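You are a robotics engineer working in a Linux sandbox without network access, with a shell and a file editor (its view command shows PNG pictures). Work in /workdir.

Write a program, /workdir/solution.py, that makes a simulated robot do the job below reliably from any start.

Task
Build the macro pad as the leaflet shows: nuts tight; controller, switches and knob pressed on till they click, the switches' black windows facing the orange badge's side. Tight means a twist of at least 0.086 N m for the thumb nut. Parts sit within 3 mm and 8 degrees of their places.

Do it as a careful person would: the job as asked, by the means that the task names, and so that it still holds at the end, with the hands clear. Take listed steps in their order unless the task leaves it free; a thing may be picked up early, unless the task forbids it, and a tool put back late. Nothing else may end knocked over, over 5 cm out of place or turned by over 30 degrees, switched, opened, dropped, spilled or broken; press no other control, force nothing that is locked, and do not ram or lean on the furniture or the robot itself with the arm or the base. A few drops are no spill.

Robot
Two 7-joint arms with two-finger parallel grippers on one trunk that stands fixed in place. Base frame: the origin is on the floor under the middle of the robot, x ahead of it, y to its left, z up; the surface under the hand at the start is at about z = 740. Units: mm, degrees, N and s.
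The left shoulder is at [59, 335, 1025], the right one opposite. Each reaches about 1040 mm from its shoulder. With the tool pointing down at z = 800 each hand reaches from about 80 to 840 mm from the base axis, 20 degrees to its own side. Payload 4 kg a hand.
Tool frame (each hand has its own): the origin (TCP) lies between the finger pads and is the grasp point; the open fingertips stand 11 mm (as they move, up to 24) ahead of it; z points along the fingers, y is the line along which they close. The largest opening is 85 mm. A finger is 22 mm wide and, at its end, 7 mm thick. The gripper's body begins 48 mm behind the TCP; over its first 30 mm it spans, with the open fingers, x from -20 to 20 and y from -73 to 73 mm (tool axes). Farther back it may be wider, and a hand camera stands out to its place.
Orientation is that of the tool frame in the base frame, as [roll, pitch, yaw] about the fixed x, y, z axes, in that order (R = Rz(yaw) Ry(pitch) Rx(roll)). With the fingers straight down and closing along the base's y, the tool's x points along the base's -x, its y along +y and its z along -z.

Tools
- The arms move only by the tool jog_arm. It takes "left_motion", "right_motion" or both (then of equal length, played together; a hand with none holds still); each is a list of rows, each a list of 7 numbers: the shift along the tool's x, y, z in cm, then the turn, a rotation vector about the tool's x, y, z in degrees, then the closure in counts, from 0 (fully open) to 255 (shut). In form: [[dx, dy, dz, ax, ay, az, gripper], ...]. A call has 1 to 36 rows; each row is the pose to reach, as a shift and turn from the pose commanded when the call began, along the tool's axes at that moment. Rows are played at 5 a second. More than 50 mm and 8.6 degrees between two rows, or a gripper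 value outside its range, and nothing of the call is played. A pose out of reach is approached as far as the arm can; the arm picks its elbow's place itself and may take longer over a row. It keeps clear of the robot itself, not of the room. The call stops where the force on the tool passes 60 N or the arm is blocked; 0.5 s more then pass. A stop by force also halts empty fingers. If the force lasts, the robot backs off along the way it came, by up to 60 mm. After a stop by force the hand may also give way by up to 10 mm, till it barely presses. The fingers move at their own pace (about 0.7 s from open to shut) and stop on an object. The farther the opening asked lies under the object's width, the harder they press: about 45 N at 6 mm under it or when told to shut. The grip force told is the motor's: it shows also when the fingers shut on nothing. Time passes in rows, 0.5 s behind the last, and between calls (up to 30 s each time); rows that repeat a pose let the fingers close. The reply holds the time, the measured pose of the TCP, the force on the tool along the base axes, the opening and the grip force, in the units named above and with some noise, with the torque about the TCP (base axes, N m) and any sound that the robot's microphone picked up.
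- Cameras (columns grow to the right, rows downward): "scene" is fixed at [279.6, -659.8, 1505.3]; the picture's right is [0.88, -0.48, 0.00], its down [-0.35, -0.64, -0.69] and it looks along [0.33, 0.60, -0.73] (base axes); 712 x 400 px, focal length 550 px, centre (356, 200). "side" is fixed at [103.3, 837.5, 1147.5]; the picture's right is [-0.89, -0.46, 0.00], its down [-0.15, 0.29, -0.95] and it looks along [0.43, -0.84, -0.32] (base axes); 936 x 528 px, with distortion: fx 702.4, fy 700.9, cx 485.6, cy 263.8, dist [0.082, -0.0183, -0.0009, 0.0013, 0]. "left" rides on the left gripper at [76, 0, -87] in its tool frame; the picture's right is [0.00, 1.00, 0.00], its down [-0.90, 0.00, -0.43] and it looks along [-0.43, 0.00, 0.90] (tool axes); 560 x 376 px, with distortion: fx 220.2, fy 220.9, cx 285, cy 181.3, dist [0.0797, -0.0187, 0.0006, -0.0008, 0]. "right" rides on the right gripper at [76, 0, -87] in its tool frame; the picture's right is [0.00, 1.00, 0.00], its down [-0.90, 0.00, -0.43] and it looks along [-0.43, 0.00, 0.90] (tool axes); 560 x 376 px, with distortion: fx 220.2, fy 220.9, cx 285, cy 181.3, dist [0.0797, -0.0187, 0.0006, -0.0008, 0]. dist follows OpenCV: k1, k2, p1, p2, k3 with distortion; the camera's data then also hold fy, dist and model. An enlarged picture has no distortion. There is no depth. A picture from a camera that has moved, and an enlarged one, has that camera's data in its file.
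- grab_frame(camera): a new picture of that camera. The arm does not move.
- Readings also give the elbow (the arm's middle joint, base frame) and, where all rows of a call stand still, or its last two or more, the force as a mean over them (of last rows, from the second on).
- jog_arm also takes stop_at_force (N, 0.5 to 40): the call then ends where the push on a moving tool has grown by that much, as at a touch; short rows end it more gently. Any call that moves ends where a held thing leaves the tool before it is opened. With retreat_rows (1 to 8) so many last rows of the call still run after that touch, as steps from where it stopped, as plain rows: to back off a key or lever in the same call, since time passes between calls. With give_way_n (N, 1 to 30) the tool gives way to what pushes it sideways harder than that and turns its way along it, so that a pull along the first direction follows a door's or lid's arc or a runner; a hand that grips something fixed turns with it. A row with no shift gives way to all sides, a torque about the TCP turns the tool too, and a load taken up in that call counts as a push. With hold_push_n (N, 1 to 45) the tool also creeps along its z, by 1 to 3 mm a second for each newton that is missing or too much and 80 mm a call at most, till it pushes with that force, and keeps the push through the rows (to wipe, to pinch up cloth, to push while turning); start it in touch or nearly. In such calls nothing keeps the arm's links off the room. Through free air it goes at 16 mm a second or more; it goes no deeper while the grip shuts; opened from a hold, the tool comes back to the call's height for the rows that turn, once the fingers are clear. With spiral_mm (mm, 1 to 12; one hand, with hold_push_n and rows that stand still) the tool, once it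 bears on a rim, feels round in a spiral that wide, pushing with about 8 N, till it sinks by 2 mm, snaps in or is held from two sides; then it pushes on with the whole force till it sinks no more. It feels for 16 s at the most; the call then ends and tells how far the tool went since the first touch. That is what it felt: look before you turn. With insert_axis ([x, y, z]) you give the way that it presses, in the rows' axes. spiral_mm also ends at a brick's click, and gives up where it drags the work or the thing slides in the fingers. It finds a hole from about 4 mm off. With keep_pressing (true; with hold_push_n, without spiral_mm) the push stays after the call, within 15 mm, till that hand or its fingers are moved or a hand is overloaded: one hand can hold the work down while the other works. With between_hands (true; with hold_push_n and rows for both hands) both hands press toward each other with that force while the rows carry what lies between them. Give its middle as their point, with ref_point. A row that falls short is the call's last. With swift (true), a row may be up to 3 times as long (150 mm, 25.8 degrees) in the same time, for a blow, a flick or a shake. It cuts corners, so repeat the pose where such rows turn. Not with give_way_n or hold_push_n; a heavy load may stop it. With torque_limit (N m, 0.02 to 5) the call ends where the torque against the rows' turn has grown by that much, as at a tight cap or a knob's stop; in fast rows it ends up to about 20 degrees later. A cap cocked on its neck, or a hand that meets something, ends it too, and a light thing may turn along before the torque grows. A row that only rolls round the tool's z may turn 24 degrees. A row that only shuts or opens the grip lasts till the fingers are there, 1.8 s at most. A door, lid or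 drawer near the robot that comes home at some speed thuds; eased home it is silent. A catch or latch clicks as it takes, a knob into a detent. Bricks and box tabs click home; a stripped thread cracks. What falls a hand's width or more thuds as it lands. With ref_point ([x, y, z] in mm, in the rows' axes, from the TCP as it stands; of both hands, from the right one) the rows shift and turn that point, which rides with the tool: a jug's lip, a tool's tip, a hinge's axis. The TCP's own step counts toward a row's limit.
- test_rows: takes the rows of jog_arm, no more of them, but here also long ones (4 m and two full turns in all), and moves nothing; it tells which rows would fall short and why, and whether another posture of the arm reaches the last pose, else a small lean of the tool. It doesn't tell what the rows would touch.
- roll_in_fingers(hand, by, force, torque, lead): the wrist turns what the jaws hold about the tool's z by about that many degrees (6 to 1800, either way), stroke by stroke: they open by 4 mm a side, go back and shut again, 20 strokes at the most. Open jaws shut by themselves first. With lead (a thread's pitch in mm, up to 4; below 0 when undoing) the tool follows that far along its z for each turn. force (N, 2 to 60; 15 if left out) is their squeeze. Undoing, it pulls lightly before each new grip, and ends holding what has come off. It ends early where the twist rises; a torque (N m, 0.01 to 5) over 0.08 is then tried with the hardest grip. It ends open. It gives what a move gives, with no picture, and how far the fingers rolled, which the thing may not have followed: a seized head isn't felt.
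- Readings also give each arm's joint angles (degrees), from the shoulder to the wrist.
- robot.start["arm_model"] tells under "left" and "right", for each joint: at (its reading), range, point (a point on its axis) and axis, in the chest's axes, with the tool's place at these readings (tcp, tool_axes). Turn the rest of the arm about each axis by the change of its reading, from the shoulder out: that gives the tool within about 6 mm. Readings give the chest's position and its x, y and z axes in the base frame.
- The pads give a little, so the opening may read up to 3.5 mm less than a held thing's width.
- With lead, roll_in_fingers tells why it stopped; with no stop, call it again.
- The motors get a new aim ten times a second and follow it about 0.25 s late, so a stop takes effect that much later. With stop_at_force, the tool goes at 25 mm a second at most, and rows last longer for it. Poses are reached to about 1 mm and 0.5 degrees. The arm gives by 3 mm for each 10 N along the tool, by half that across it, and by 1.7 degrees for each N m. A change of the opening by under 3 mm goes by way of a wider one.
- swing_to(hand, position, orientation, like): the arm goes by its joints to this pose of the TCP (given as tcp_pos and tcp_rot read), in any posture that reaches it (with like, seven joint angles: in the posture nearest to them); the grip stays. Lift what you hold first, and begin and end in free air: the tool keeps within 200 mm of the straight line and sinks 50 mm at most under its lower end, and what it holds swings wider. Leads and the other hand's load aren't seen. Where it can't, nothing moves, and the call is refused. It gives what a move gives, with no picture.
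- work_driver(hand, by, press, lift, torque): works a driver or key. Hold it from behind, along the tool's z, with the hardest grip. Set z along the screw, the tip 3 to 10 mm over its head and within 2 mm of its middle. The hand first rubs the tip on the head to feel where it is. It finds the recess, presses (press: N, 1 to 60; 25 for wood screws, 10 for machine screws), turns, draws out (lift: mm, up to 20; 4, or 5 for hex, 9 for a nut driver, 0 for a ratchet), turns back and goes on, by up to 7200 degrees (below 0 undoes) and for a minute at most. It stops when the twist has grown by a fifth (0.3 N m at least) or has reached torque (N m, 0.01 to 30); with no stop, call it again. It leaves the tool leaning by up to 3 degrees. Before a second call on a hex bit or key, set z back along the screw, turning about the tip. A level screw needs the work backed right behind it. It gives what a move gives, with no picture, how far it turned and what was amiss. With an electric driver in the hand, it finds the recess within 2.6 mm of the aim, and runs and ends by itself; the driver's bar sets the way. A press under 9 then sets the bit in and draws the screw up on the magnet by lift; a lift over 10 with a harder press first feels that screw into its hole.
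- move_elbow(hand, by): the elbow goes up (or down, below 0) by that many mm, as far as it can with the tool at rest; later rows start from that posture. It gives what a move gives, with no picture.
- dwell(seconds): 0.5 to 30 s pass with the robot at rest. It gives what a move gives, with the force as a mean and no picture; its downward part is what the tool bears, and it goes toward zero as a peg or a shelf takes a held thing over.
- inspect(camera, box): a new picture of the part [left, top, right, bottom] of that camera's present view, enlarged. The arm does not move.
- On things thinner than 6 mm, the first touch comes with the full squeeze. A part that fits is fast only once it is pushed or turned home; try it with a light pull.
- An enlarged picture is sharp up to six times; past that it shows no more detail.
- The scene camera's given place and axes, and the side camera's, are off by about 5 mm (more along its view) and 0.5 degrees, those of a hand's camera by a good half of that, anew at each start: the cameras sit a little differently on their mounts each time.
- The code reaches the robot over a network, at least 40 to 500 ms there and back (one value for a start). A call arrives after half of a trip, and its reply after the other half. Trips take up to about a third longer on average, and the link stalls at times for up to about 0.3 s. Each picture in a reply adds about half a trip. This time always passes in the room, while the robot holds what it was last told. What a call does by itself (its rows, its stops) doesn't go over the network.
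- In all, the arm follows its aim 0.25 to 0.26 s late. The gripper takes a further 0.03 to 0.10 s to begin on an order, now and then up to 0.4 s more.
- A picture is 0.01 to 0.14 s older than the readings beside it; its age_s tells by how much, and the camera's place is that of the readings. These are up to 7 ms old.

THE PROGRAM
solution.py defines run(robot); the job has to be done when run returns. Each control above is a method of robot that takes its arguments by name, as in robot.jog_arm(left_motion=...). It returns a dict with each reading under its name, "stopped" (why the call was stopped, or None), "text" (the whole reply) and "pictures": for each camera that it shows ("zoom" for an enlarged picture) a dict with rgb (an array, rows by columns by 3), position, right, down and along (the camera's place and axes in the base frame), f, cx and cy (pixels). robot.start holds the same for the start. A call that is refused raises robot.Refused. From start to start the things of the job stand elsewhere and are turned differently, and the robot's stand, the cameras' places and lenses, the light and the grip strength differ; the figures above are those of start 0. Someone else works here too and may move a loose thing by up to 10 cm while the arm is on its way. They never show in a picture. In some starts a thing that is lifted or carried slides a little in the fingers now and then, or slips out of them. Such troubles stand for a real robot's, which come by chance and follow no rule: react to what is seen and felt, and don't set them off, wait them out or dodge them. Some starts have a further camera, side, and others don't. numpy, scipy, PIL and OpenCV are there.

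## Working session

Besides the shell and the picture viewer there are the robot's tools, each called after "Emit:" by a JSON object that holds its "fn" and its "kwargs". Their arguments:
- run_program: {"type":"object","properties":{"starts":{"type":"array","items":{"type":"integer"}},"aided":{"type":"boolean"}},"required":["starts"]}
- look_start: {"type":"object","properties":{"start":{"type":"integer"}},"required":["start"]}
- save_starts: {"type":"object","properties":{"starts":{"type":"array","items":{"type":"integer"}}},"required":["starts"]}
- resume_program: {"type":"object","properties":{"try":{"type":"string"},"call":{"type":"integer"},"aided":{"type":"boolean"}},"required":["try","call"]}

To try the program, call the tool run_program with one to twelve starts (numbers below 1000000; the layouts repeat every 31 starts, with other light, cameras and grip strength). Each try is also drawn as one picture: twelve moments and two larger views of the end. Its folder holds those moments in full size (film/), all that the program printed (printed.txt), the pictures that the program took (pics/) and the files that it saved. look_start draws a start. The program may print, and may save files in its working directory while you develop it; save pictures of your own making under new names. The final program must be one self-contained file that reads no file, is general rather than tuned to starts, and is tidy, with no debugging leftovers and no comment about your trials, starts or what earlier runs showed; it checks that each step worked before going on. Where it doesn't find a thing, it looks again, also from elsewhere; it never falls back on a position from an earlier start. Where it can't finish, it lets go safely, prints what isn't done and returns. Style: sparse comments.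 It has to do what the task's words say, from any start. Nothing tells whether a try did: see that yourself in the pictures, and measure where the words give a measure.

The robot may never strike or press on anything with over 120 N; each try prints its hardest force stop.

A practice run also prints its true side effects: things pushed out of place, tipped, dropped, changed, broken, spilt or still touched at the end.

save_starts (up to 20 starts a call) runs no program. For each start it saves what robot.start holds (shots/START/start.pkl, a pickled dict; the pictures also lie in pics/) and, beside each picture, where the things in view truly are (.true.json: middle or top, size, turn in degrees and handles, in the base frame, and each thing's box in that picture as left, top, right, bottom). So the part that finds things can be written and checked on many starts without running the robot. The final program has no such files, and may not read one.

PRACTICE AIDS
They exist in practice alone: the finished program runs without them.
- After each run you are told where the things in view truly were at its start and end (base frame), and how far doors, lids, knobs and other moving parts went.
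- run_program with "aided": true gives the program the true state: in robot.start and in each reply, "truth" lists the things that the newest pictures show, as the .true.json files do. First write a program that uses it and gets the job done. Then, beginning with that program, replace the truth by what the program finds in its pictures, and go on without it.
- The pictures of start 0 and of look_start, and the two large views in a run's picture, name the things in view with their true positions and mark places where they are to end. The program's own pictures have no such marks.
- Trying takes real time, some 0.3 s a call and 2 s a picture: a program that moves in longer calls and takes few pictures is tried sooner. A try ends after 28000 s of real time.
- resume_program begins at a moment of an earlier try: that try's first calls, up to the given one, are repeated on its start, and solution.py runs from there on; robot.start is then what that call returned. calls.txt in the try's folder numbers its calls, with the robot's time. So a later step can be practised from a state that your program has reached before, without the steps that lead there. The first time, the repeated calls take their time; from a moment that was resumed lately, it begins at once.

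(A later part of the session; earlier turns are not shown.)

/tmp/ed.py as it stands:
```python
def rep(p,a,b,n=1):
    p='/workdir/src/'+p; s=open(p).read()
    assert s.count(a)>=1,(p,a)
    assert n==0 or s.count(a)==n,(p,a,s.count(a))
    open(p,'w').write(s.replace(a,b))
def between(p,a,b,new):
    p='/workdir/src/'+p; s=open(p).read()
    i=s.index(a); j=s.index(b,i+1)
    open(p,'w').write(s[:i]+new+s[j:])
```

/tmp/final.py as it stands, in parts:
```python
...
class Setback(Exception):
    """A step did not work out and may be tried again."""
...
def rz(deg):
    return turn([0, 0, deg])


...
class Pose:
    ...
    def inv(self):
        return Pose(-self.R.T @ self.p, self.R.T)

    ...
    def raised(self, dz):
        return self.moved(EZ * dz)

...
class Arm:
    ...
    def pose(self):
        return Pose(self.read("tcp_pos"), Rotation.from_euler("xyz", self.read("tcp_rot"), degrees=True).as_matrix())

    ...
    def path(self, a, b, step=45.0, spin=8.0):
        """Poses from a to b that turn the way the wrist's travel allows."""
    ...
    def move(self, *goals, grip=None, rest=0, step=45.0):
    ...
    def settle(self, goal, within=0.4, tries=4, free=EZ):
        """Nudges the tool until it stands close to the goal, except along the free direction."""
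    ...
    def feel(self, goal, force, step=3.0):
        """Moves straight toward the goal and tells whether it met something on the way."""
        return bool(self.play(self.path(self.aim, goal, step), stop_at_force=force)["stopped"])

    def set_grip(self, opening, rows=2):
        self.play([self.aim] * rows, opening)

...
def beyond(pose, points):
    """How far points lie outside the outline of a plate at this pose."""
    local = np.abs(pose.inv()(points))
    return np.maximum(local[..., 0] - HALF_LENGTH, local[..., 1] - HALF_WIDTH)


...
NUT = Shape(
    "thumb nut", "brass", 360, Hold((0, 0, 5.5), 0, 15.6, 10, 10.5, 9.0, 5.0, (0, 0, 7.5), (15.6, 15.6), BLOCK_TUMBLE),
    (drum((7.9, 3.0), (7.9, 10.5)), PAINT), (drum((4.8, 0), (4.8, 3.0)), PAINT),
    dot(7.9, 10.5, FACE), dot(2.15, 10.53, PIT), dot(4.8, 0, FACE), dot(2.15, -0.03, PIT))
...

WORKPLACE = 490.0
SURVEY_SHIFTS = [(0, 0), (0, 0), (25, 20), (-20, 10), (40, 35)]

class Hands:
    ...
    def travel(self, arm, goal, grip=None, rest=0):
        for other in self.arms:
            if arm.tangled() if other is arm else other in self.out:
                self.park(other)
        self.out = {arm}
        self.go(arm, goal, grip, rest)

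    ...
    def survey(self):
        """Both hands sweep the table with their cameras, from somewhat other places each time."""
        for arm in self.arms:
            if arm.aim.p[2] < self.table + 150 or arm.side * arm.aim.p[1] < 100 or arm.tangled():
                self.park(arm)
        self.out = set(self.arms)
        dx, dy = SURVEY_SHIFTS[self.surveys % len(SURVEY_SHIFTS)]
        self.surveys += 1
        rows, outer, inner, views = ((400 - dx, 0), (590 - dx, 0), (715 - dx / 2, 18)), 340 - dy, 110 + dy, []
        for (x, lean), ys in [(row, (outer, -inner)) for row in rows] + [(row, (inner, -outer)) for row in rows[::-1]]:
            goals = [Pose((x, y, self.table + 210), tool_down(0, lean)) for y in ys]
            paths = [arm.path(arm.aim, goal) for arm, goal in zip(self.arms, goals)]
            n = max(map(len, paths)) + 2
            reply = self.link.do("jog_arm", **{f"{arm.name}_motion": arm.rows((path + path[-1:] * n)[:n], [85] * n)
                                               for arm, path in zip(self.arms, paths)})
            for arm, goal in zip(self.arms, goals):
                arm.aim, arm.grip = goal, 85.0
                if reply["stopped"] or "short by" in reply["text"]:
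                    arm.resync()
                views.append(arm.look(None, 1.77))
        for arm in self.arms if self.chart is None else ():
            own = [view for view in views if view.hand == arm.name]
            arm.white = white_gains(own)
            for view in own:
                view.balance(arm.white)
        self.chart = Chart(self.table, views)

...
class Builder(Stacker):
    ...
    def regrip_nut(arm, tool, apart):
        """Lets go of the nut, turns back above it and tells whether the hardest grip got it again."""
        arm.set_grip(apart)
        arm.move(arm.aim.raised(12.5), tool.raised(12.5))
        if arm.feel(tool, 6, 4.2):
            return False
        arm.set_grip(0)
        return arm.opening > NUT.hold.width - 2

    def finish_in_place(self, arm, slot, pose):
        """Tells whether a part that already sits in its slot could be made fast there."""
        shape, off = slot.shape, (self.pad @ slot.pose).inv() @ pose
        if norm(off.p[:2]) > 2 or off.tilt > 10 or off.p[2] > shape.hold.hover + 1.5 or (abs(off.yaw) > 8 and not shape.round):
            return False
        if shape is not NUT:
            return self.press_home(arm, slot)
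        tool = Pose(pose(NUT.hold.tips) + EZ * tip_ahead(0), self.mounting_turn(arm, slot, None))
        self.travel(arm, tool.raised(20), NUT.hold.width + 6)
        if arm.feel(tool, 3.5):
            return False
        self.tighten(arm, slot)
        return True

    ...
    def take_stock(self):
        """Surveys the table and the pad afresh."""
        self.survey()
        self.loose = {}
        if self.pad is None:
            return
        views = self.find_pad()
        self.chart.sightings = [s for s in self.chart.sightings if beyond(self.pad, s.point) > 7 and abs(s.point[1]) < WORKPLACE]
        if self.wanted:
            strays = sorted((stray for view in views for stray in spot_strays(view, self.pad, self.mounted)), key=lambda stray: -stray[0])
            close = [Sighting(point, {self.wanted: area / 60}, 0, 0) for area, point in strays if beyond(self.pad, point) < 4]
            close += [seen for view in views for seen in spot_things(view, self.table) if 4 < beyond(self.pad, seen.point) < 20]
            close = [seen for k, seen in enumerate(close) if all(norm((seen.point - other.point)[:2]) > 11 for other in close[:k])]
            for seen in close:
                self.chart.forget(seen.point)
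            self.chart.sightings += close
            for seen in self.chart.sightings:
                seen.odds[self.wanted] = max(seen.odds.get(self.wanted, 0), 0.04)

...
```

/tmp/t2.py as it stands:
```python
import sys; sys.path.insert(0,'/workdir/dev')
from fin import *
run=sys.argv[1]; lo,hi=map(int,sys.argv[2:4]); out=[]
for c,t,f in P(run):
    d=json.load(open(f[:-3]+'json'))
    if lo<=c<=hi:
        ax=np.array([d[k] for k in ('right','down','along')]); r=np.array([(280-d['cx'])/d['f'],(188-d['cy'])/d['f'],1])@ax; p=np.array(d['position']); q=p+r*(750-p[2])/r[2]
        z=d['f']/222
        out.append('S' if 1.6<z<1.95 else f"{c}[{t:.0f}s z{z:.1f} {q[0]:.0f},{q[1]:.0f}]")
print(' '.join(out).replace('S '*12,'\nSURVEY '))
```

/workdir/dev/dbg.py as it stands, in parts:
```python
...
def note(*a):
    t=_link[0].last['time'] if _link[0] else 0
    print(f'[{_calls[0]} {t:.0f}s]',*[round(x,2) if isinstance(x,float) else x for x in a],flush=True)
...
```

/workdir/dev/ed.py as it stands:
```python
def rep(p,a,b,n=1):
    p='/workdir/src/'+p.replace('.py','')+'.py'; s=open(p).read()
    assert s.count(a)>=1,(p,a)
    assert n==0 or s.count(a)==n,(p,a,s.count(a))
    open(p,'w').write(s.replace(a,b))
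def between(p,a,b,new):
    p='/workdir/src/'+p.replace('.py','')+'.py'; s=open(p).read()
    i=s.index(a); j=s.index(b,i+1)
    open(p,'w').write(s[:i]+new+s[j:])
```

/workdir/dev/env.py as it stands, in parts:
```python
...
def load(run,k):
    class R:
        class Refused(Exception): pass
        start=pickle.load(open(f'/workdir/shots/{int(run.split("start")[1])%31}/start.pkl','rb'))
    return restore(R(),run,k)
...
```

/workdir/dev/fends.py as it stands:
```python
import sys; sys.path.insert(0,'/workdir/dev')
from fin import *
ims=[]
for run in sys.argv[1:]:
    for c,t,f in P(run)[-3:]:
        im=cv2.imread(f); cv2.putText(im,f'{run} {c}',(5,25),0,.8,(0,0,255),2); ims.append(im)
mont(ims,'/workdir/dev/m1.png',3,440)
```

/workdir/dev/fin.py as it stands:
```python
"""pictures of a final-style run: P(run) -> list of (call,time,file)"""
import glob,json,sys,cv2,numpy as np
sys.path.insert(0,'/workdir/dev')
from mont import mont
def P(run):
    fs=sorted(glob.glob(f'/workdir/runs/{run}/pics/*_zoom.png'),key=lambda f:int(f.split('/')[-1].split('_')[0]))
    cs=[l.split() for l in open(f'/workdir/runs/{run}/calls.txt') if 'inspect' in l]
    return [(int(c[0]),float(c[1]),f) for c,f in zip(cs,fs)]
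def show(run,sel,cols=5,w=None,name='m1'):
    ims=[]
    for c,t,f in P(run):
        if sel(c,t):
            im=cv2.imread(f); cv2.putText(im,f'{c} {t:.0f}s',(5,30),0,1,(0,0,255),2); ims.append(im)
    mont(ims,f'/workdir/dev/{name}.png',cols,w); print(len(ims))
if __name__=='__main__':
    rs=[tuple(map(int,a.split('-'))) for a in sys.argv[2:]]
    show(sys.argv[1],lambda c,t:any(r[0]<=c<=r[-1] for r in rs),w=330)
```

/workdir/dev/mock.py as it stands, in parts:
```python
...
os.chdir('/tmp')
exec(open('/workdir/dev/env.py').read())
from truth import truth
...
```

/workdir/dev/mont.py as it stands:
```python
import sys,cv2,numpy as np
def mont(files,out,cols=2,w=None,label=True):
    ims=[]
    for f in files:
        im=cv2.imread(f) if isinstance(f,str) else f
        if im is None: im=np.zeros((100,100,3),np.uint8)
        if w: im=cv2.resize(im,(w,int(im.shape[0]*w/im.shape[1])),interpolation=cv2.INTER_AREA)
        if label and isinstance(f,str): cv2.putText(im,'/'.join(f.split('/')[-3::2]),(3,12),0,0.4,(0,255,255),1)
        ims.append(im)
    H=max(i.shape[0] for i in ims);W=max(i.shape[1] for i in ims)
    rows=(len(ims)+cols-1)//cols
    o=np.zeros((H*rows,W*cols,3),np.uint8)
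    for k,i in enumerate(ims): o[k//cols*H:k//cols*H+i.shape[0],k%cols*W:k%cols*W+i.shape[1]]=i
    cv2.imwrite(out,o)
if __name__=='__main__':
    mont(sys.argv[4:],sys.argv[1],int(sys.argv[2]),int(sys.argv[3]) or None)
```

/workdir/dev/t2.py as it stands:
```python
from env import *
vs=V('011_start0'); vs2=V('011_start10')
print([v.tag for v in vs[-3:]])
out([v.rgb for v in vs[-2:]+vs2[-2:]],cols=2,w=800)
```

```bash
cd /workdir; grep -h "stroke" runs/04[01]*/printed.txt runs/03[6-9]*/printed.txt | cut -c1-170 | head -5; python3 - <<'E'
import re,glob,numpy as np
o=[]
for f in glob.glob('/workdir/runs/0[34]*/printed.txt'):
    for l in open(f):
        if 'stroke [' in l:
            m=re.search(r'\] \[[^\]]*\] ([-\d.]+) ([-\d.]+)',l)
            if m: o.append((float(m[1]),float(m[2]),f.split('/')[-2],l.strip()[:200]))
a=np.array([x[0] for x in o]); print(len(a),np.percentile(a,[0,1,5,25,50,75,95,100]))
for x in sorted(o)[:14]: print(x[2],x[3])
E
grep -n "def play" -A26 src/a_core.py;  grep -n "def move" -A14 src/a_core.py; python3 - <<'E'
import json,glob
for f in sorted(glob.glob('/workdir/shots/*/pics/*scene*.true.json'))[:3]:
    d=json.load(open(f)); d=d['things'] if isinstance(d,dict) and 'things' in d else d
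    print(f); 
    for t in d: print('  ',t.get('name'),t.get('middle') or t.get('top'),t.get('size'))
    break
E
```

```text
[253 348s] stroke [384.7  88.1 789.7] [-2.8  1.8  0. ] 15.3 20.2 0 None
[254 358s] stroke [385.5  88.7 790.4] [-2.   1.1  0. ] 16.1 26.3 1 None
[255 369s] stroke [385.3  88.7 790.4] [-2.   3.1  0. ] 15.5 24.2 0 None
[256 380s] stroke [385.6  88.9 789.9] [-2.   0.3  0.1] 15.8 24.3 0 None
[257 390s] stroke [386.3  87.6 790.6] [ 1.  -1.1 -0.8] 15.4 23.9 0 None
654 [ 1.8    4.959 15.4   15.6   15.8   16.    16.2   16.5  ]
030_start9 [396 904s] stroke [398.5 -28.3 797.2] [-1.1 -0.9  1.7] 1.8 0.1 -91 stopped in row 29 (right hand): the held thing left the tool; the commanded pose is now the measured one
030_start9 [230 373s] stroke [ 543.  -114.5  798.7] [-0.3  0.2  0.7] 1.9 0.0 -112 stopped in row 29 (right hand): the held thing left the tool; the commanded pose is now the measured one
030_start11 [261 544s] stroke [ 428.9 -100.3  797.1] [-6.9  2.3 15.6] 2.8 1.5 0 None
030_start11 [225 417s] stroke [ 430.9 -101.6  799.5] [-0.5  0.6 -0.1] 4.4 0.0 -135 stopped in row 28 (right hand): the held thing left the tool; the commanded pose is now the measured one
030_start11 [240 474s] stroke [ 427.  -100.3  798.3] [ 0.6 -0.4  1. ] 4.7 0.1 -52 stopped in row 31 (right hand): the held thing left the tool; the commanded pose is now the measured one
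030_start11 [247 494s] stroke [ 425.7 -101.1  797.8] [-1.  -0.6  0.2] 4.8 0.1 70 stopped in row 5 (right hand): the torque grew by the amount asked; the commanded pose is now the measured one
030_start11 [254 515s] stroke [ 426.2 -101.5  797.6] [-1.2 -0.3  1. ] 4.8 0.3 65 stopped in row 5 (right hand): the torque grew by the amount asked; the commanded pose is now the measured one
030_start11 [232 437s] stroke [ 429.6 -102.5  799.5] [ 0.  -0.1  2.9] 5.1 0.5 0 stopped in row 2 (right hand): the torque grew by the amount asked; the commanded pose is now the measured one
030_start7 [686 1496s] stroke [437.9 179.6 797.1] [-0.4  2.6 14.2] 6.4 0.1 0 None
033_start6 [320 752s] stroke [444.4  45.2 788.7] [-1.7  0.6 -0.1] 15.0 26.5 0 None
034_start32 [364 862s] stroke [458.5  68.3 788.8] [ 0.2 -0.7 -0.3] 15.1 27.0 0 None
034_start32 [329 740s] stroke [620.9 109.2 790.6] [-3.2 -0.7 -0.3] 15.1 28.0 0 None
034_start32 [330 751s] stroke [620.8 108.2 790.1] [-2.5 -0.2 -0.2] 15.1 28.5 0 None
032_start0 [417 1057s] stroke [559.3 -69.8 787.5] [ 0.3 -2.9  0. ] 15.1 44.8 1 None
303:    def play(self, poses, grip=None, **options):
304-        """Plays poses in as many calls as needed and returns the last reply."""
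305-        grips = list(np.broadcast_to(self.grip if grip is None else grip, len(poses)))
306-        while True:
307-            n = 1
308-            while n < min(36, len(poses)) and norm(rotvec(self.aim.R.T @ poses[n].R)) < 165:
309-                n += 1
310-            reply = self.link.do("jog_arm", **{f"{self.name}_motion": self.rows(poses[:n], grips[:n])}, **options)
311-            self.grip = float(grips[n - 1])
312-            reply["short"] = "short by" in reply["text"] or "out of reach" in reply["text"]
313-            reply["twisted"] = "the torque grew" in reply["text"]
314-            if reply["stopped"] or reply["short"]:
315-                self.resync(poses[:n] if "on the row's line" in reply["text"] else None)
316-                if self.load and "left the tool" in reply["text"]:
317-                    raise Setback(f"the {self.load.name} slipped out of the fingers")
318-                return reply
319-            self.aim = poses[n - 1]
320-            poses, grips = poses[n:], grips[n:]
321-            if not poses:
322-                return reply
323-
324-    def resync(self, line=None):
325-        now = self.pose
326-        if line is not None and norm(line[-1].p - self.aim.p) > 0.1 and norm(rotvec(line[-1].R.T @ self.aim.R)) < 0.5:
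327-            along = unit(line[-1].p - self.aim.p)
328-            self.aim = self.aim.moved(along * np.dot(now.p - self.aim.p, along))
329-            self.doubt += 0.05
87:    def moved(self, d):
88-        return Pose(self.p + d, self.R)
89-
90-    def raised(self, dz):
91-        return self.moved(EZ * dz)
92-
93-    def at_height(self, z):
94-        return self.raised(z - self.p[2])
95-
96-    @property
97-    def tilt(self):
98-        return angle(self.R[:, 2], EZ)
99-
100-    @property
101-    def yaw(self):
--
342:    def move(self, *goals, grip=None, rest=0, step=45.0):
343-        poses, begin = [], self.aim.p
344-        for goal in goals:
345-            poses += self.path(poses[-1] if poses else self.aim, goal, step)
346-        reply = self.play(poses + poses[-1:] * rest, grip)
347-        if reply["stopped"] or (reply["short"] and norm(self.pose.p - goals[-1].p) > 6):
348-            raise Setback(f"the {self.name} hand did not get there: {reply['stopped'] or 'out of reach'}")
349-        self.learn(norm(self.aim.p - begin))
350-
351-    def settle(self, goal, within=0.4, tries=4, free=EZ):
352-        """Nudges the tool until it stands close to the goal, except along the free direction."""
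353-        for _ in range(tries):
354-            off = goal.p - self.pose.p
355-            off -= free * (off @ free)
356-            if norm(off) <= within:
/workdir/shots/0/pics/000_scene.true.json
   steel base None [184.0, 56.0, 28.0]
   bottom frame None [184.0, 56.0, 5.0]
   pad circuit board None [184.0, 56.0, 20.0]
   spacer frame None [184.0, 56.0, 4.0]
   switch plate None [184.0, 56.0, 2.0]
   thumb nut None [16.0, 16.0, 11.0]
   thumb nut None [16.0, 16.0, 11.0]
   thumb nut None [16.0, 16.0, 11.0]
   thumb nut None [16.0, 16.0, 11.0]
   plug-in controller None [18.0, 34.0, 11.0]
   pad switch None [16.0, 16.0, 14.0]
   pad switch None [16.0, 16.0, 14.0]
   pad switch None [16.0, 16.0, 14.0]
   pad switch None [16.0, 16.0, 14.0]
   pad switch None [16.0, 16.0, 14.0]
   pad switch None [16.0, 16.0, 14.0]
```

```bash
cd /workdir && ls runs/045_start29/film | tail -5
```

```text
07_1126s.png
08_1389s.png
09_1716s.png
10_2343s.png
11_2511s.png
```

View /workdir/runs/045_start29/film.png

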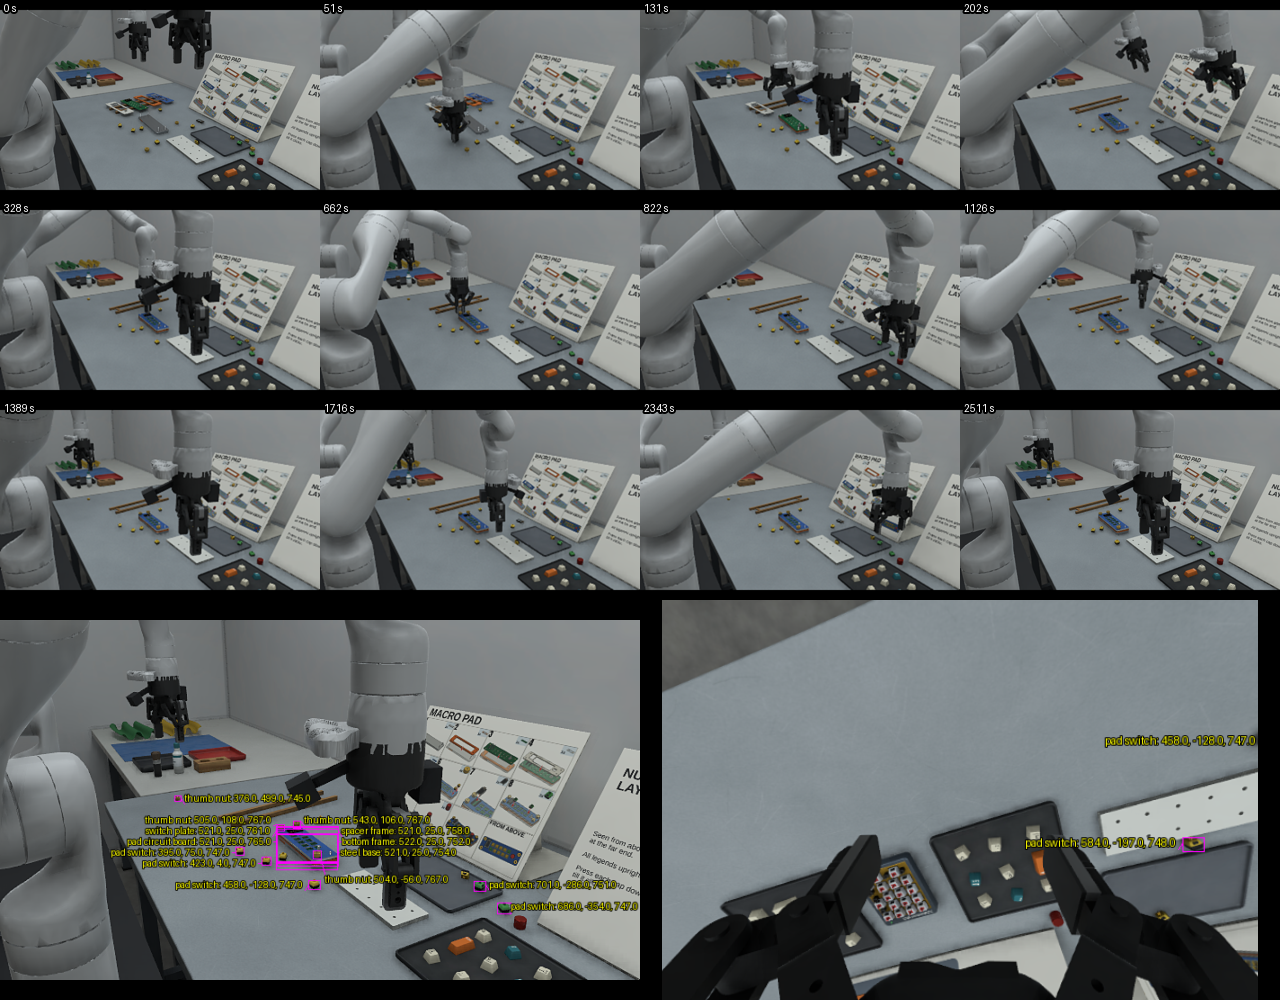

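```bash
cd /workdir && cp -r src keep/src_045 && python3 - <<'E'
import sys; sys.path.insert(0,'/workdir/dev')
from ed import *
rep('f_hands','''WORKPLACE = 490.0
SURVEY_SHIFTS = [(0, 0), (0, 0), (25, 20), (-20, 10), (40, 35)]''','''WORKPLACE = (-490.0, 620.0)
SURVEY_SHIFTS = [(0, 0, 0), (0, 0, 0), (25, 20, 0), (-20, 10, 0), (40, 35, 140)]''')
rep('f_hands','dx, dy = SURVEY_SHIFTS','dx, dy, wider = SURVEY_SHIFTS')
rep('f_hands','[(row, (outer, -inner)) for row in rows]','[(row, (outer + wider, -inner)) for row in rows]')
rep('g_job','''        self.chart.sightings = [s for s in self.chart.sightings if beyond(self.pad, s.point) > 7 and abs(s.point[1]) < WORKPLACE]
''','''        self.chart.sightings = [seen for seen in self.chart.sightings
                                if beyond(self.pad, seen.point) > 7 and WORKPLACE[0] < seen.point[1] < WORKPLACE[1]]
''')
rep('g_job','''        """Lets go of the nut, turns back above it and tells whether the hardest grip got it again."""
        arm.set_grip(apart)
        arm.move(arm.aim.raised(12.5), tool.raised(12.5))
        if arm.feel(tool, 6, 4.2):
            note("regrip met", tool.inv()(arm.pose.p), arm.force)
            return False
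        arm.set_grip(0)
        return arm.opening > NUT.hold.width - 2
''','''        """Takes the nut anew from above, turned aside if something is in the way; tells whether the hardest grip got it."""
        arm.set_grip(apart)
        for roll in (0, 24, 48):
            way = tool @ Pose((0, 0, 0), rz(roll))
            arm.move(arm.aim.raised(12.5), way.raised(12.5))
            if not arm.feel(way, 6, 4.2):
                arm.set_grip(0)
                if roll:
                    arm.move(tool)
                return arm.opening > NUT.hold.width - 2
            note("regrip met", tool.inv()(arm.pose.p), arm.force)
        return False
''')
rep('g_job','''        self.travel(arm, tool.raised(20), NUT.hold.width + 6)
        if arm.feel(tool, 3.5):
            return False
''','''        self.travel(arm, tool.raised(20), NUT.hold.width + 6)
        arm.settle(tool)
        if not self.regrip_nut(arm, tool, NUT.hold.width + 6):
            raise Setback(f"the fingers did not get round the {slot.name}")
''')
E
(timeout 300 python3 dev/mock.py 5 2>&1 | grep -i "result\|error") ; python3 dev/final.py; diff solution.py keep/final_045.py
```

```text
RESULT 5 time 1058.600000000002 bad 0
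unused ['run'] attrs set()
undefined {'trouble', 'refusal'}
2457 lines; over 130: 0 over 140: 0 max 130
1410,1411c1410,1411
< WORKPLACE = (-490.0, 620.0)
< SURVEY_SHIFTS = [(0, 0, 0), (0, 0, 0), (25, 20, 0), (-20, 10, 0), (40, 35, 140)]
---
> WORKPLACE = 490.0
> SURVEY_SHIFTS = [(0, 0), (0, 0), (25, 20), (-20, 10), (40, 35)]
1519c1519
<         dx, dy, wider = SURVEY_SHIFTS[self.surveys % len(SURVEY_SHIFTS)]
---
>         dx, dy = SURVEY_SHIFTS[self.surveys % len(SURVEY_SHIFTS)]
1522c1522
<         for (x, lean), ys in [(row, (outer + wider, -inner)) for row in rows] + [(row, (inner, -outer)) for row in rows[::-1]]:
---
>         for (x, lean), ys in [(row, (outer, -inner)) for row in rows] + [(row, (inner, -outer)) for row in rows[::-1]]:
2268c2268
<         """Takes the nut anew from above, turned aside if something is in the way; tells whether the hardest grip got it."""
---
>         """Lets go of the nut, turns back above it and tells whether the hardest grip got it again."""
2270,2278c2270,2274
<         for roll in (0, 24, 48):
<             way = tool @ Pose((0, 0, 0), rz(roll))
<             arm.move(arm.aim.raised(12.5), way.raised(12.5))
<             if not arm.feel(way, 6, 4.2):
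<                 arm.set_grip(0)
<                 if roll:
<                     arm.move(tool)
<                 return arm.opening > NUT.hold.width - 2
<         return False
---
>         arm.move(arm.aim.raised(12.5), tool.raised(12.5))
>         if arm.feel(tool, 6, 4.2):
>             return False
>         arm.set_grip(0)
>         return arm.opening > NUT.hold.width - 2
2289,2291c2285,2286
<         arm.settle(tool)
<         if not self.regrip_nut(arm, tool, NUT.hold.width + 6):
<             raise Setback(f"the fingers did not get round the {slot.name}")
---
>         if arm.feel(tool, 3.5):
>             return False
2363,2364c2358
<         self.chart.sightings = [seen for seen in self.chart.sightings
<                                 if beyond(self.pad, seen.point) > 7 and WORKPLACE[0] < seen.point[1] < WORKPLACE[1]]
---
>         self.chart.sightings = [s for s in self.chart.sightings if beyond(self.pad, s.point) > 7 and abs(s.point[1]) < WORKPLACE]
```

```bash
cd /workdir && cp solution.py keep/final_046.py && cp -r src keep/src_046 && sed -n 351,359p src/a_core.py
```

```text
    def settle(self, goal, within=0.4, tries=4, free=EZ):
        """Nudges the tool until it stands close to the goal, except along the free direction."""
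        for _ in range(tries):
            off = goal.p - self.pose.p
            off -= free * (off @ free)
            if norm(off) <= within:
                return
            self.play([Pose(self.aim.p + 0.7 * off, goal.R)] * 2)
```

Emit:
{"fn": "run_program", "kwargs": {"starts": [60,61,35,42]}}

```text
start 60: the program ran to its end; ended at 1966 s after 1082 calls; force stops 0; side effects: none; picture: runs/046_start60/film.png
truly, at the start (base frame, mm): steel base middle [522.0, 26.0, 754.0], turned -92.0 degrees; bottom frame middle [632.0, 290.0, 754.0], turned -80.0 degrees; pad circuit board middle [548.0, 276.0, 762.0], turned -80.0 degrees; spacer frame middle [464.0, 262.0, 754.0], turned -80.0 degrees; switch plate middle [715.0, 305.0, 753.0], turned -80.0 degrees; thumb nut middle [616.0, -17.0, 745.0], turned -144.0 degrees; thumb nut middle [404.0, -153.0, 745.0], turned 136.0 degrees; thumb nut middle [744.0, -281.0, 745.0], turned -10.0 degrees; thumb nut middle [717.0, -330.0, 745.0], turned 63.0 degrees; plug-in controller middle [713.0, -53.0, 746.0], turned -174.0 degrees; pad switch middle [584.0, -197.0, 748.0], turned 96.0 degrees; pad switch middle [395.0, 75.0, 747.0], turned -106.0 degrees; pad switch middle [423.0, 4.0, 747.0], turned -128.0 degrees; pad switch middle [458.0, -128.0, 747.0], turned 97.0 degrees; pad switch middle [701.0, -286.0, 751.0], turned 13.0 degrees; pad switch middle [686.0, -354.0, 747.0], turned 71.0 degrees
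truly, at the end (base frame, mm): steel base middle [522.0, 28.0, 754.0], turned -93.0 degrees; bottom frame middle [522.0, 28.0, 752.0], turned -93.0 degrees; pad circuit board middle [522.0, 28.0, 765.0], turned -93.0 degrees; spacer frame middle [522.0, 28.0, 758.0], turned -93.0 degrees; switch plate middle [522.0, 28.0, 761.0], turned -93.0 degrees; thumb nut middle [545.0, 109.0, 767.0], turned 111.0 degrees; thumb nut middle [502.0, -53.0, 767.0], turned 83.0 degrees; thumb nut middle [532.0, -55.0, 767.0], turned 144.0 degrees; thumb nut middle [507.0, 111.0, 767.0], turned 94.0 degrees; plug-in controller middle [532.0, 89.0, 767.0], turned -93.0 degrees; pad switch middle [530.0, 9.0, 761.0], turned -93.0 degrees; pad switch middle [510.0, -9.0, 761.0], turned -93.0 degrees; pad switch middle [511.0, 10.0, 761.0], turned -93.0 degrees; pad switch middle [514.0, 48.0, 761.0], turned -93.0 degrees; pad switch middle [529.0, -10.0, 761.0], turned -93.0 degrees; pad switch middle [515.0, 67.0, 761.0], turned -93.0 degrees
thumb nut 3: the fingers did not get the thumb nut
thumb nut 3: the fingers did not get the thumb nut
thumb nut 3: the fingers did not get the thumb nut
thumb nut 3: the fingers did not get the thumb nut
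green switch 2: the green switch slipped out of the fingers
yellow switch 2: the yellow switch slipped out of the fingers
yellow switch 3: the yellow switch slipped out of the fingers
yellow switch 8: the yellow switch slipped out of the fingers
The macro pad is built.

start 61: the program ran to its end; ended at 1602 s after 888 calls; force stops 0; side effects: none; picture: runs/046_start61/film.png
truly, at the start (base frame, mm): steel base middle [378.0, -23.0, 754.0], turned -179.0 degrees; bottom frame middle [708.0, 269.0, 754.0], turned -95.0 degrees; pad circuit board middle [675.0, 37.0, 750.0], turned 81.0 degrees; spacer frame middle [538.0, 285.0, 754.0], turned -95.0 degrees; switch plate middle [792.0, 261.0, 753.0], turned -95.0 degrees; thumb nut middle [412.0, -247.0, 745.0], turned -8.0 degrees; thumb nut middle [619.0, -97.0, 745.0], turned 69.0 degrees; thumb nut middle [511.0, -87.0, 745.0], turned 135.0 degrees; thumb nut middle [546.0, 108.0, 745.0], turned -26.0 degrees; plug-in controller middle [574.0, -50.0, 746.0], turned -165.0 degrees; pad switch middle [745.0, -359.0, 747.0], turned -168.0 degrees; pad switch middle [589.0, -316.0, 747.0], turned -139.0 degrees; pad switch middle [454.0, 45.0, 747.0], turned -101.0 degrees; pad switch middle [378.0, 56.0, 747.0], turned 160.0 degrees; pad switch middle [589.0, -254.0, 748.0], turned -161.0 degrees; pad switch middle [420.0, -199.0, 747.0], turned 11.0 degrees
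truly, at the end (base frame, mm): steel base middle [481.0, 111.0, 754.0], turned 120.0 degrees; bottom frame middle [481.0, 111.0, 752.0], turned 120.0 degrees; pad circuit board middle [481.0, 110.0, 765.0], turned 120.0 degrees; spacer frame middle [481.0, 110.0, 758.0], turned 120.0 degrees; switch plate middle [481.0, 110.0, 761.0], turned 120.0 degrees; thumb nut middle [427.0, 174.0, 767.0], turned 11.0 degrees; thumb nut middle [538.0, 49.0, 767.0], turned -12.0 degrees; thumb nut middle [453.0, 189.0, 767.0], turned -171.0 degrees; thumb nut middle [506.0, 30.0, 767.0], turned 40.0 degrees; plug-in controller middle [506.0, 54.0, 767.0], turned 120.0 degrees; pad switch middle [463.0, 122.0, 761.0], turned 120.0 degrees; pad switch middle [499.0, 99.0, 761.0], turned 120.0 degrees; pad switch middle [480.0, 132.0, 761.0], turned 120.0 degrees; pad switch middle [492.0, 73.0, 761.0], turned 120.0 degrees; pad switch middle [454.0, 139.0, 761.0], turned 120.0 degrees; pad switch middle [508.0, 82.0, 761.0], turned 120.0 degrees
yellow switch 1: the yellow switch slipped out of the fingers
yellow switch 7: the yellow switch slipped out of the fingers
The macro pad is built.

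start 35: the program ran to its end; ended at 1694 s after 779 calls; force stops 0; side effects: none; picture: runs/046_start35/film.png
truly, at the start (base frame, mm): steel base middle [490.0, 148.0, 754.0], turned 1.0 degrees; bottom frame middle [560.0, 362.0, 754.0], turned -100.0 degrees; pad circuit board middle [734.0, 358.0, 758.0], turned -170.0 degrees; spacer frame middle [393.0, 393.0, 754.0], turned -100.0 degrees; switch plate middle [644.0, 347.0, 753.0], turned -100.0 degrees; thumb nut middle [660.0, 159.0, 745.0], turned 40.0 degrees; thumb nut middle [358.0, -92.0, 745.0], turned -52.0 degrees; thumb nut middle [670.0, -344.0, 745.0], turned -169.0 degrees; thumb nut middle [623.0, -89.0, 749.0], turned -114.0 degrees; plug-in controller middle [671.0, -27.0, 746.0], turned -13.0 degrees; pad switch middle [497.0, -227.0, 755.0], turned -164.0 degrees; pad switch middle [560.0, 12.0, 747.0], turned -44.0 degrees; pad switch middle [694.0, -158.0, 751.0], turned 117.0 degrees; pad switch middle [715.0, -172.0, 752.0], turned -4.0 degrees; pad switch middle [676.0, 91.0, 747.0], turned -156.0 degrees; pad switch middle [589.0, -222.0, 748.0], turned -87.0 degrees
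truly, at the end (base frame, mm): steel base middle [486.0, 148.0, 754.0], turned 0.0 degrees; bottom frame middle [486.0, 148.0, 752.0], turned 1.0 degrees; pad circuit board middle [486.0, 148.0, 765.0], turned 1.0 degrees; spacer frame middle [486.0, 148.0, 758.0], turned 1.0 degrees; switch plate middle [486.0, 148.0, 761.0], turned 1.0 degrees; thumb nut middle [404.0, 166.0, 767.0], turned 56.0 degrees; thumb nut middle [404.0, 128.0, 767.0], turned -103.0 degrees; thumb nut middle [568.0, 163.0, 767.0], turned 139.0 degrees; thumb nut middle [568.0, 133.0, 767.0], turned 104.0 degrees; plug-in controller middle [425.0, 154.0, 767.0], turned 1.0 degrees; pad switch middle [505.0, 157.0, 761.0], turned 1.0 degrees; pad switch middle [447.0, 157.0, 761.0], turned 0.0 degrees; pad switch middle [505.0, 138.0, 761.0], turned 1.0 degrees; pad switch middle [524.0, 139.0, 761.0], turned 1.0 degrees; pad switch middle [448.0, 138.0, 761.0], turned 1.0 degrees; pad switch middle [524.0, 158.0, 761.0], turned 1.0 degrees
circuit board: the circuit board slipped out of the fingers
yellow switch 3: the fingers did not get the yellow switch
The macro pad is built.

start 42: the program ran to its end; ended at 1504 s after 777 calls; force stops 0; side effects: none; picture: runs/046_start42/film.png
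truly, at the start (base frame, mm): steel base middle [514.0, -103.0, 754.0], turned 14.0 degrees; bottom frame middle [764.0, 181.0, 754.0], turned -81.0 degrees; pad circuit board middle [680.0, 167.0, 762.0], turned -81.0 degrees; spacer frame middle [596.0, 153.0, 754.0], turned -81.0 degrees; switch plate middle [848.0, 195.0, 753.0], turned -81.0 degrees; thumb nut middle [465.0, -359.0, 745.0], turned -119.0 degrees; thumb nut middle [424.0, -271.0, 745.0], turned 155.0 degrees; thumb nut middle [741.0, -52.0, 745.0], turned -136.0 degrees; thumb nut middle [673.0, -115.0, 745.0], turned 162.0 degrees; plug-in controller middle [377.0, -169.0, 746.0], turned -176.0 degrees; pad switch middle [448.0, -418.0, 748.0], turned 107.0 degrees; pad switch middle [544.0, -376.0, 748.0], turned -157.0 degrees; pad switch middle [720.0, 17.0, 747.0], turned -147.0 degrees; pad switch middle [711.0, -148.0, 747.0], turned -34.0 degrees; pad switch middle [733.0, -269.0, 752.0], turned -164.0 degrees; pad switch middle [541.0, 13.0, 747.0], turned -131.0 degrees
truly, at the end (base frame, mm): steel base middle [512.0, -103.0, 754.0], turned 13.0 degrees; bottom frame middle [512.0, -103.0, 752.0], turned 13.0 degrees; pad circuit board middle [512.0, -103.0, 765.0], turned 13.0 degrees; spacer frame middle [511.0, -103.0, 758.0], turned 13.0 degrees; switch plate middle [512.0, -103.0, 761.0], turned 13.0 degrees; thumb nut middle [437.0, -140.0, 767.0], turned -179.0 degrees; thumb nut middle [428.0, -103.0, 767.0], turned 107.0 degrees; thumb nut middle [588.0, -69.0, 767.0], turned 127.0 degrees; thumb nut middle [595.0, -99.0, 767.0], turned -34.0 degrees; plug-in controller middle [451.0, -110.0, 767.0], turned 13.0 degrees; pad switch middle [551.0, -103.0, 761.0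], turned 13.0 degrees; pad switch middle [532.0, -108.0, 761.0], turned 13.0 degrees; pad switch middle [514.0, -112.0, 761.0], turned 13.0 degrees; pad switch middle [495.0, -116.0, 761.0], turned 13.0 degrees; pad switch middle [477.0, -121.0, 761.0], turned 13.0 degrees; pad switch middle [546.0, -85.0, 761.0], turned 13.0 degrees
yellow switch 8: no yellow switch is in sight
The macro pad is built.
```

```bash
cd /workdir && python3 dev/fends.py 046_start60 046_start61 046_start35 046_start42
```

```text
(no output)
```

View /workdir/dev/m1.png

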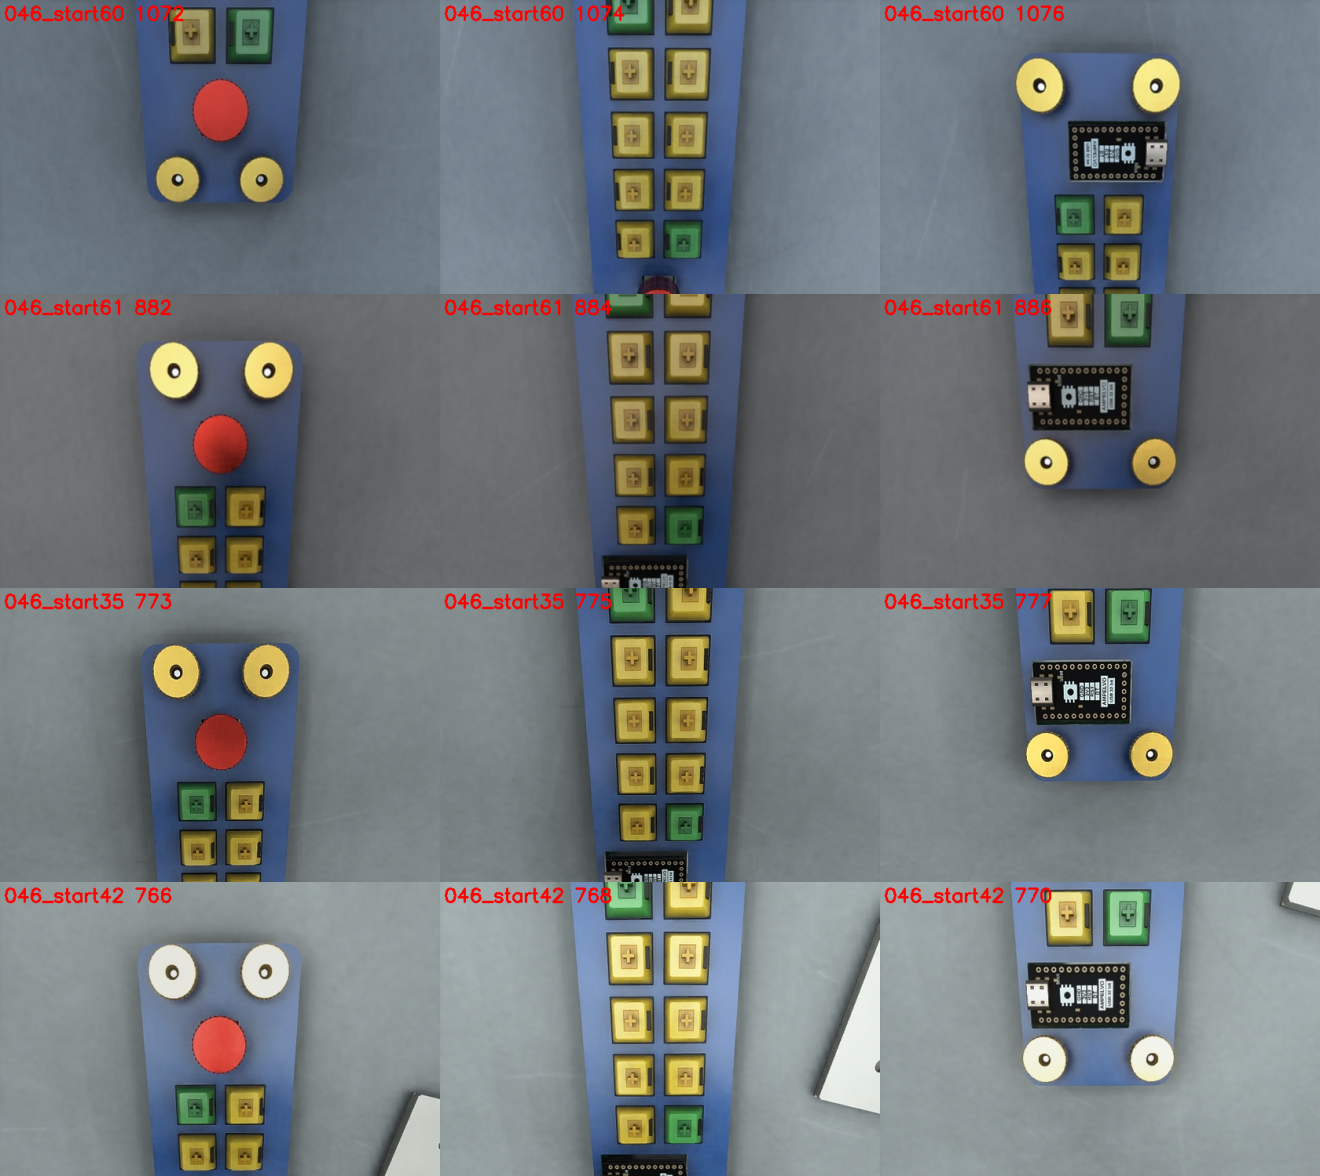

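```bash
cd /workdir && python3 - <<'E'
r='046_start60'
L=[l.split() for l in open(f'runs/{r}/calls.txt') if l[0].isdigit()]
t=[float(l[1]) for l in L]; d=[0]+[round(b-a,1) for a,b in zip(t,t[1:])]
print([L[i][0] for i in range(len(L)) if d[i]>9.5])
E
python3 /tmp/t2.py 046_start60 280 560 | cut -c1-100 | awk '{printf "%s | ", $0}' | fold -w 4000
```

```text
['213', '214', '215', '216', '217', '218', '219', '220', '250', '251', '252', '253', '254', '255', '256', '257', '451', '452', '453', '454', '455', '456', '457', '458', '508', '509', '510', '511', '512', '513', '514', '515']
 | SURVEY 301[569s z2.3 531,94] 303[571s z2.3 527,26] 305[572s z2.3 524,-42] 309[585s z3.2 716,-328] 31 | SURVEY 340[627s z2.3 532,95] 342[628s z2.3 527,26] 344[630s z2.3 525,-41] 348[643s z3.2 784,-371] 35 | SURVEY 377[686s z2.3 532,95] 379[688s z2.3 529,27] 381[690s z2.3 524,-41] 384[698s z3.2 741,-282] 38 | SURVEY 414[736s z2.3 530,95] 416[738s z2.3 527,27] 418[739s z2.3 524,-41] 422[752s z3.2 784,-371] 42 | 
```

```bash
cd /workdir && python3 dev/fin.py 046_start60 268-280 307-319 346-356 382-394 420-450
```

```text
14
```

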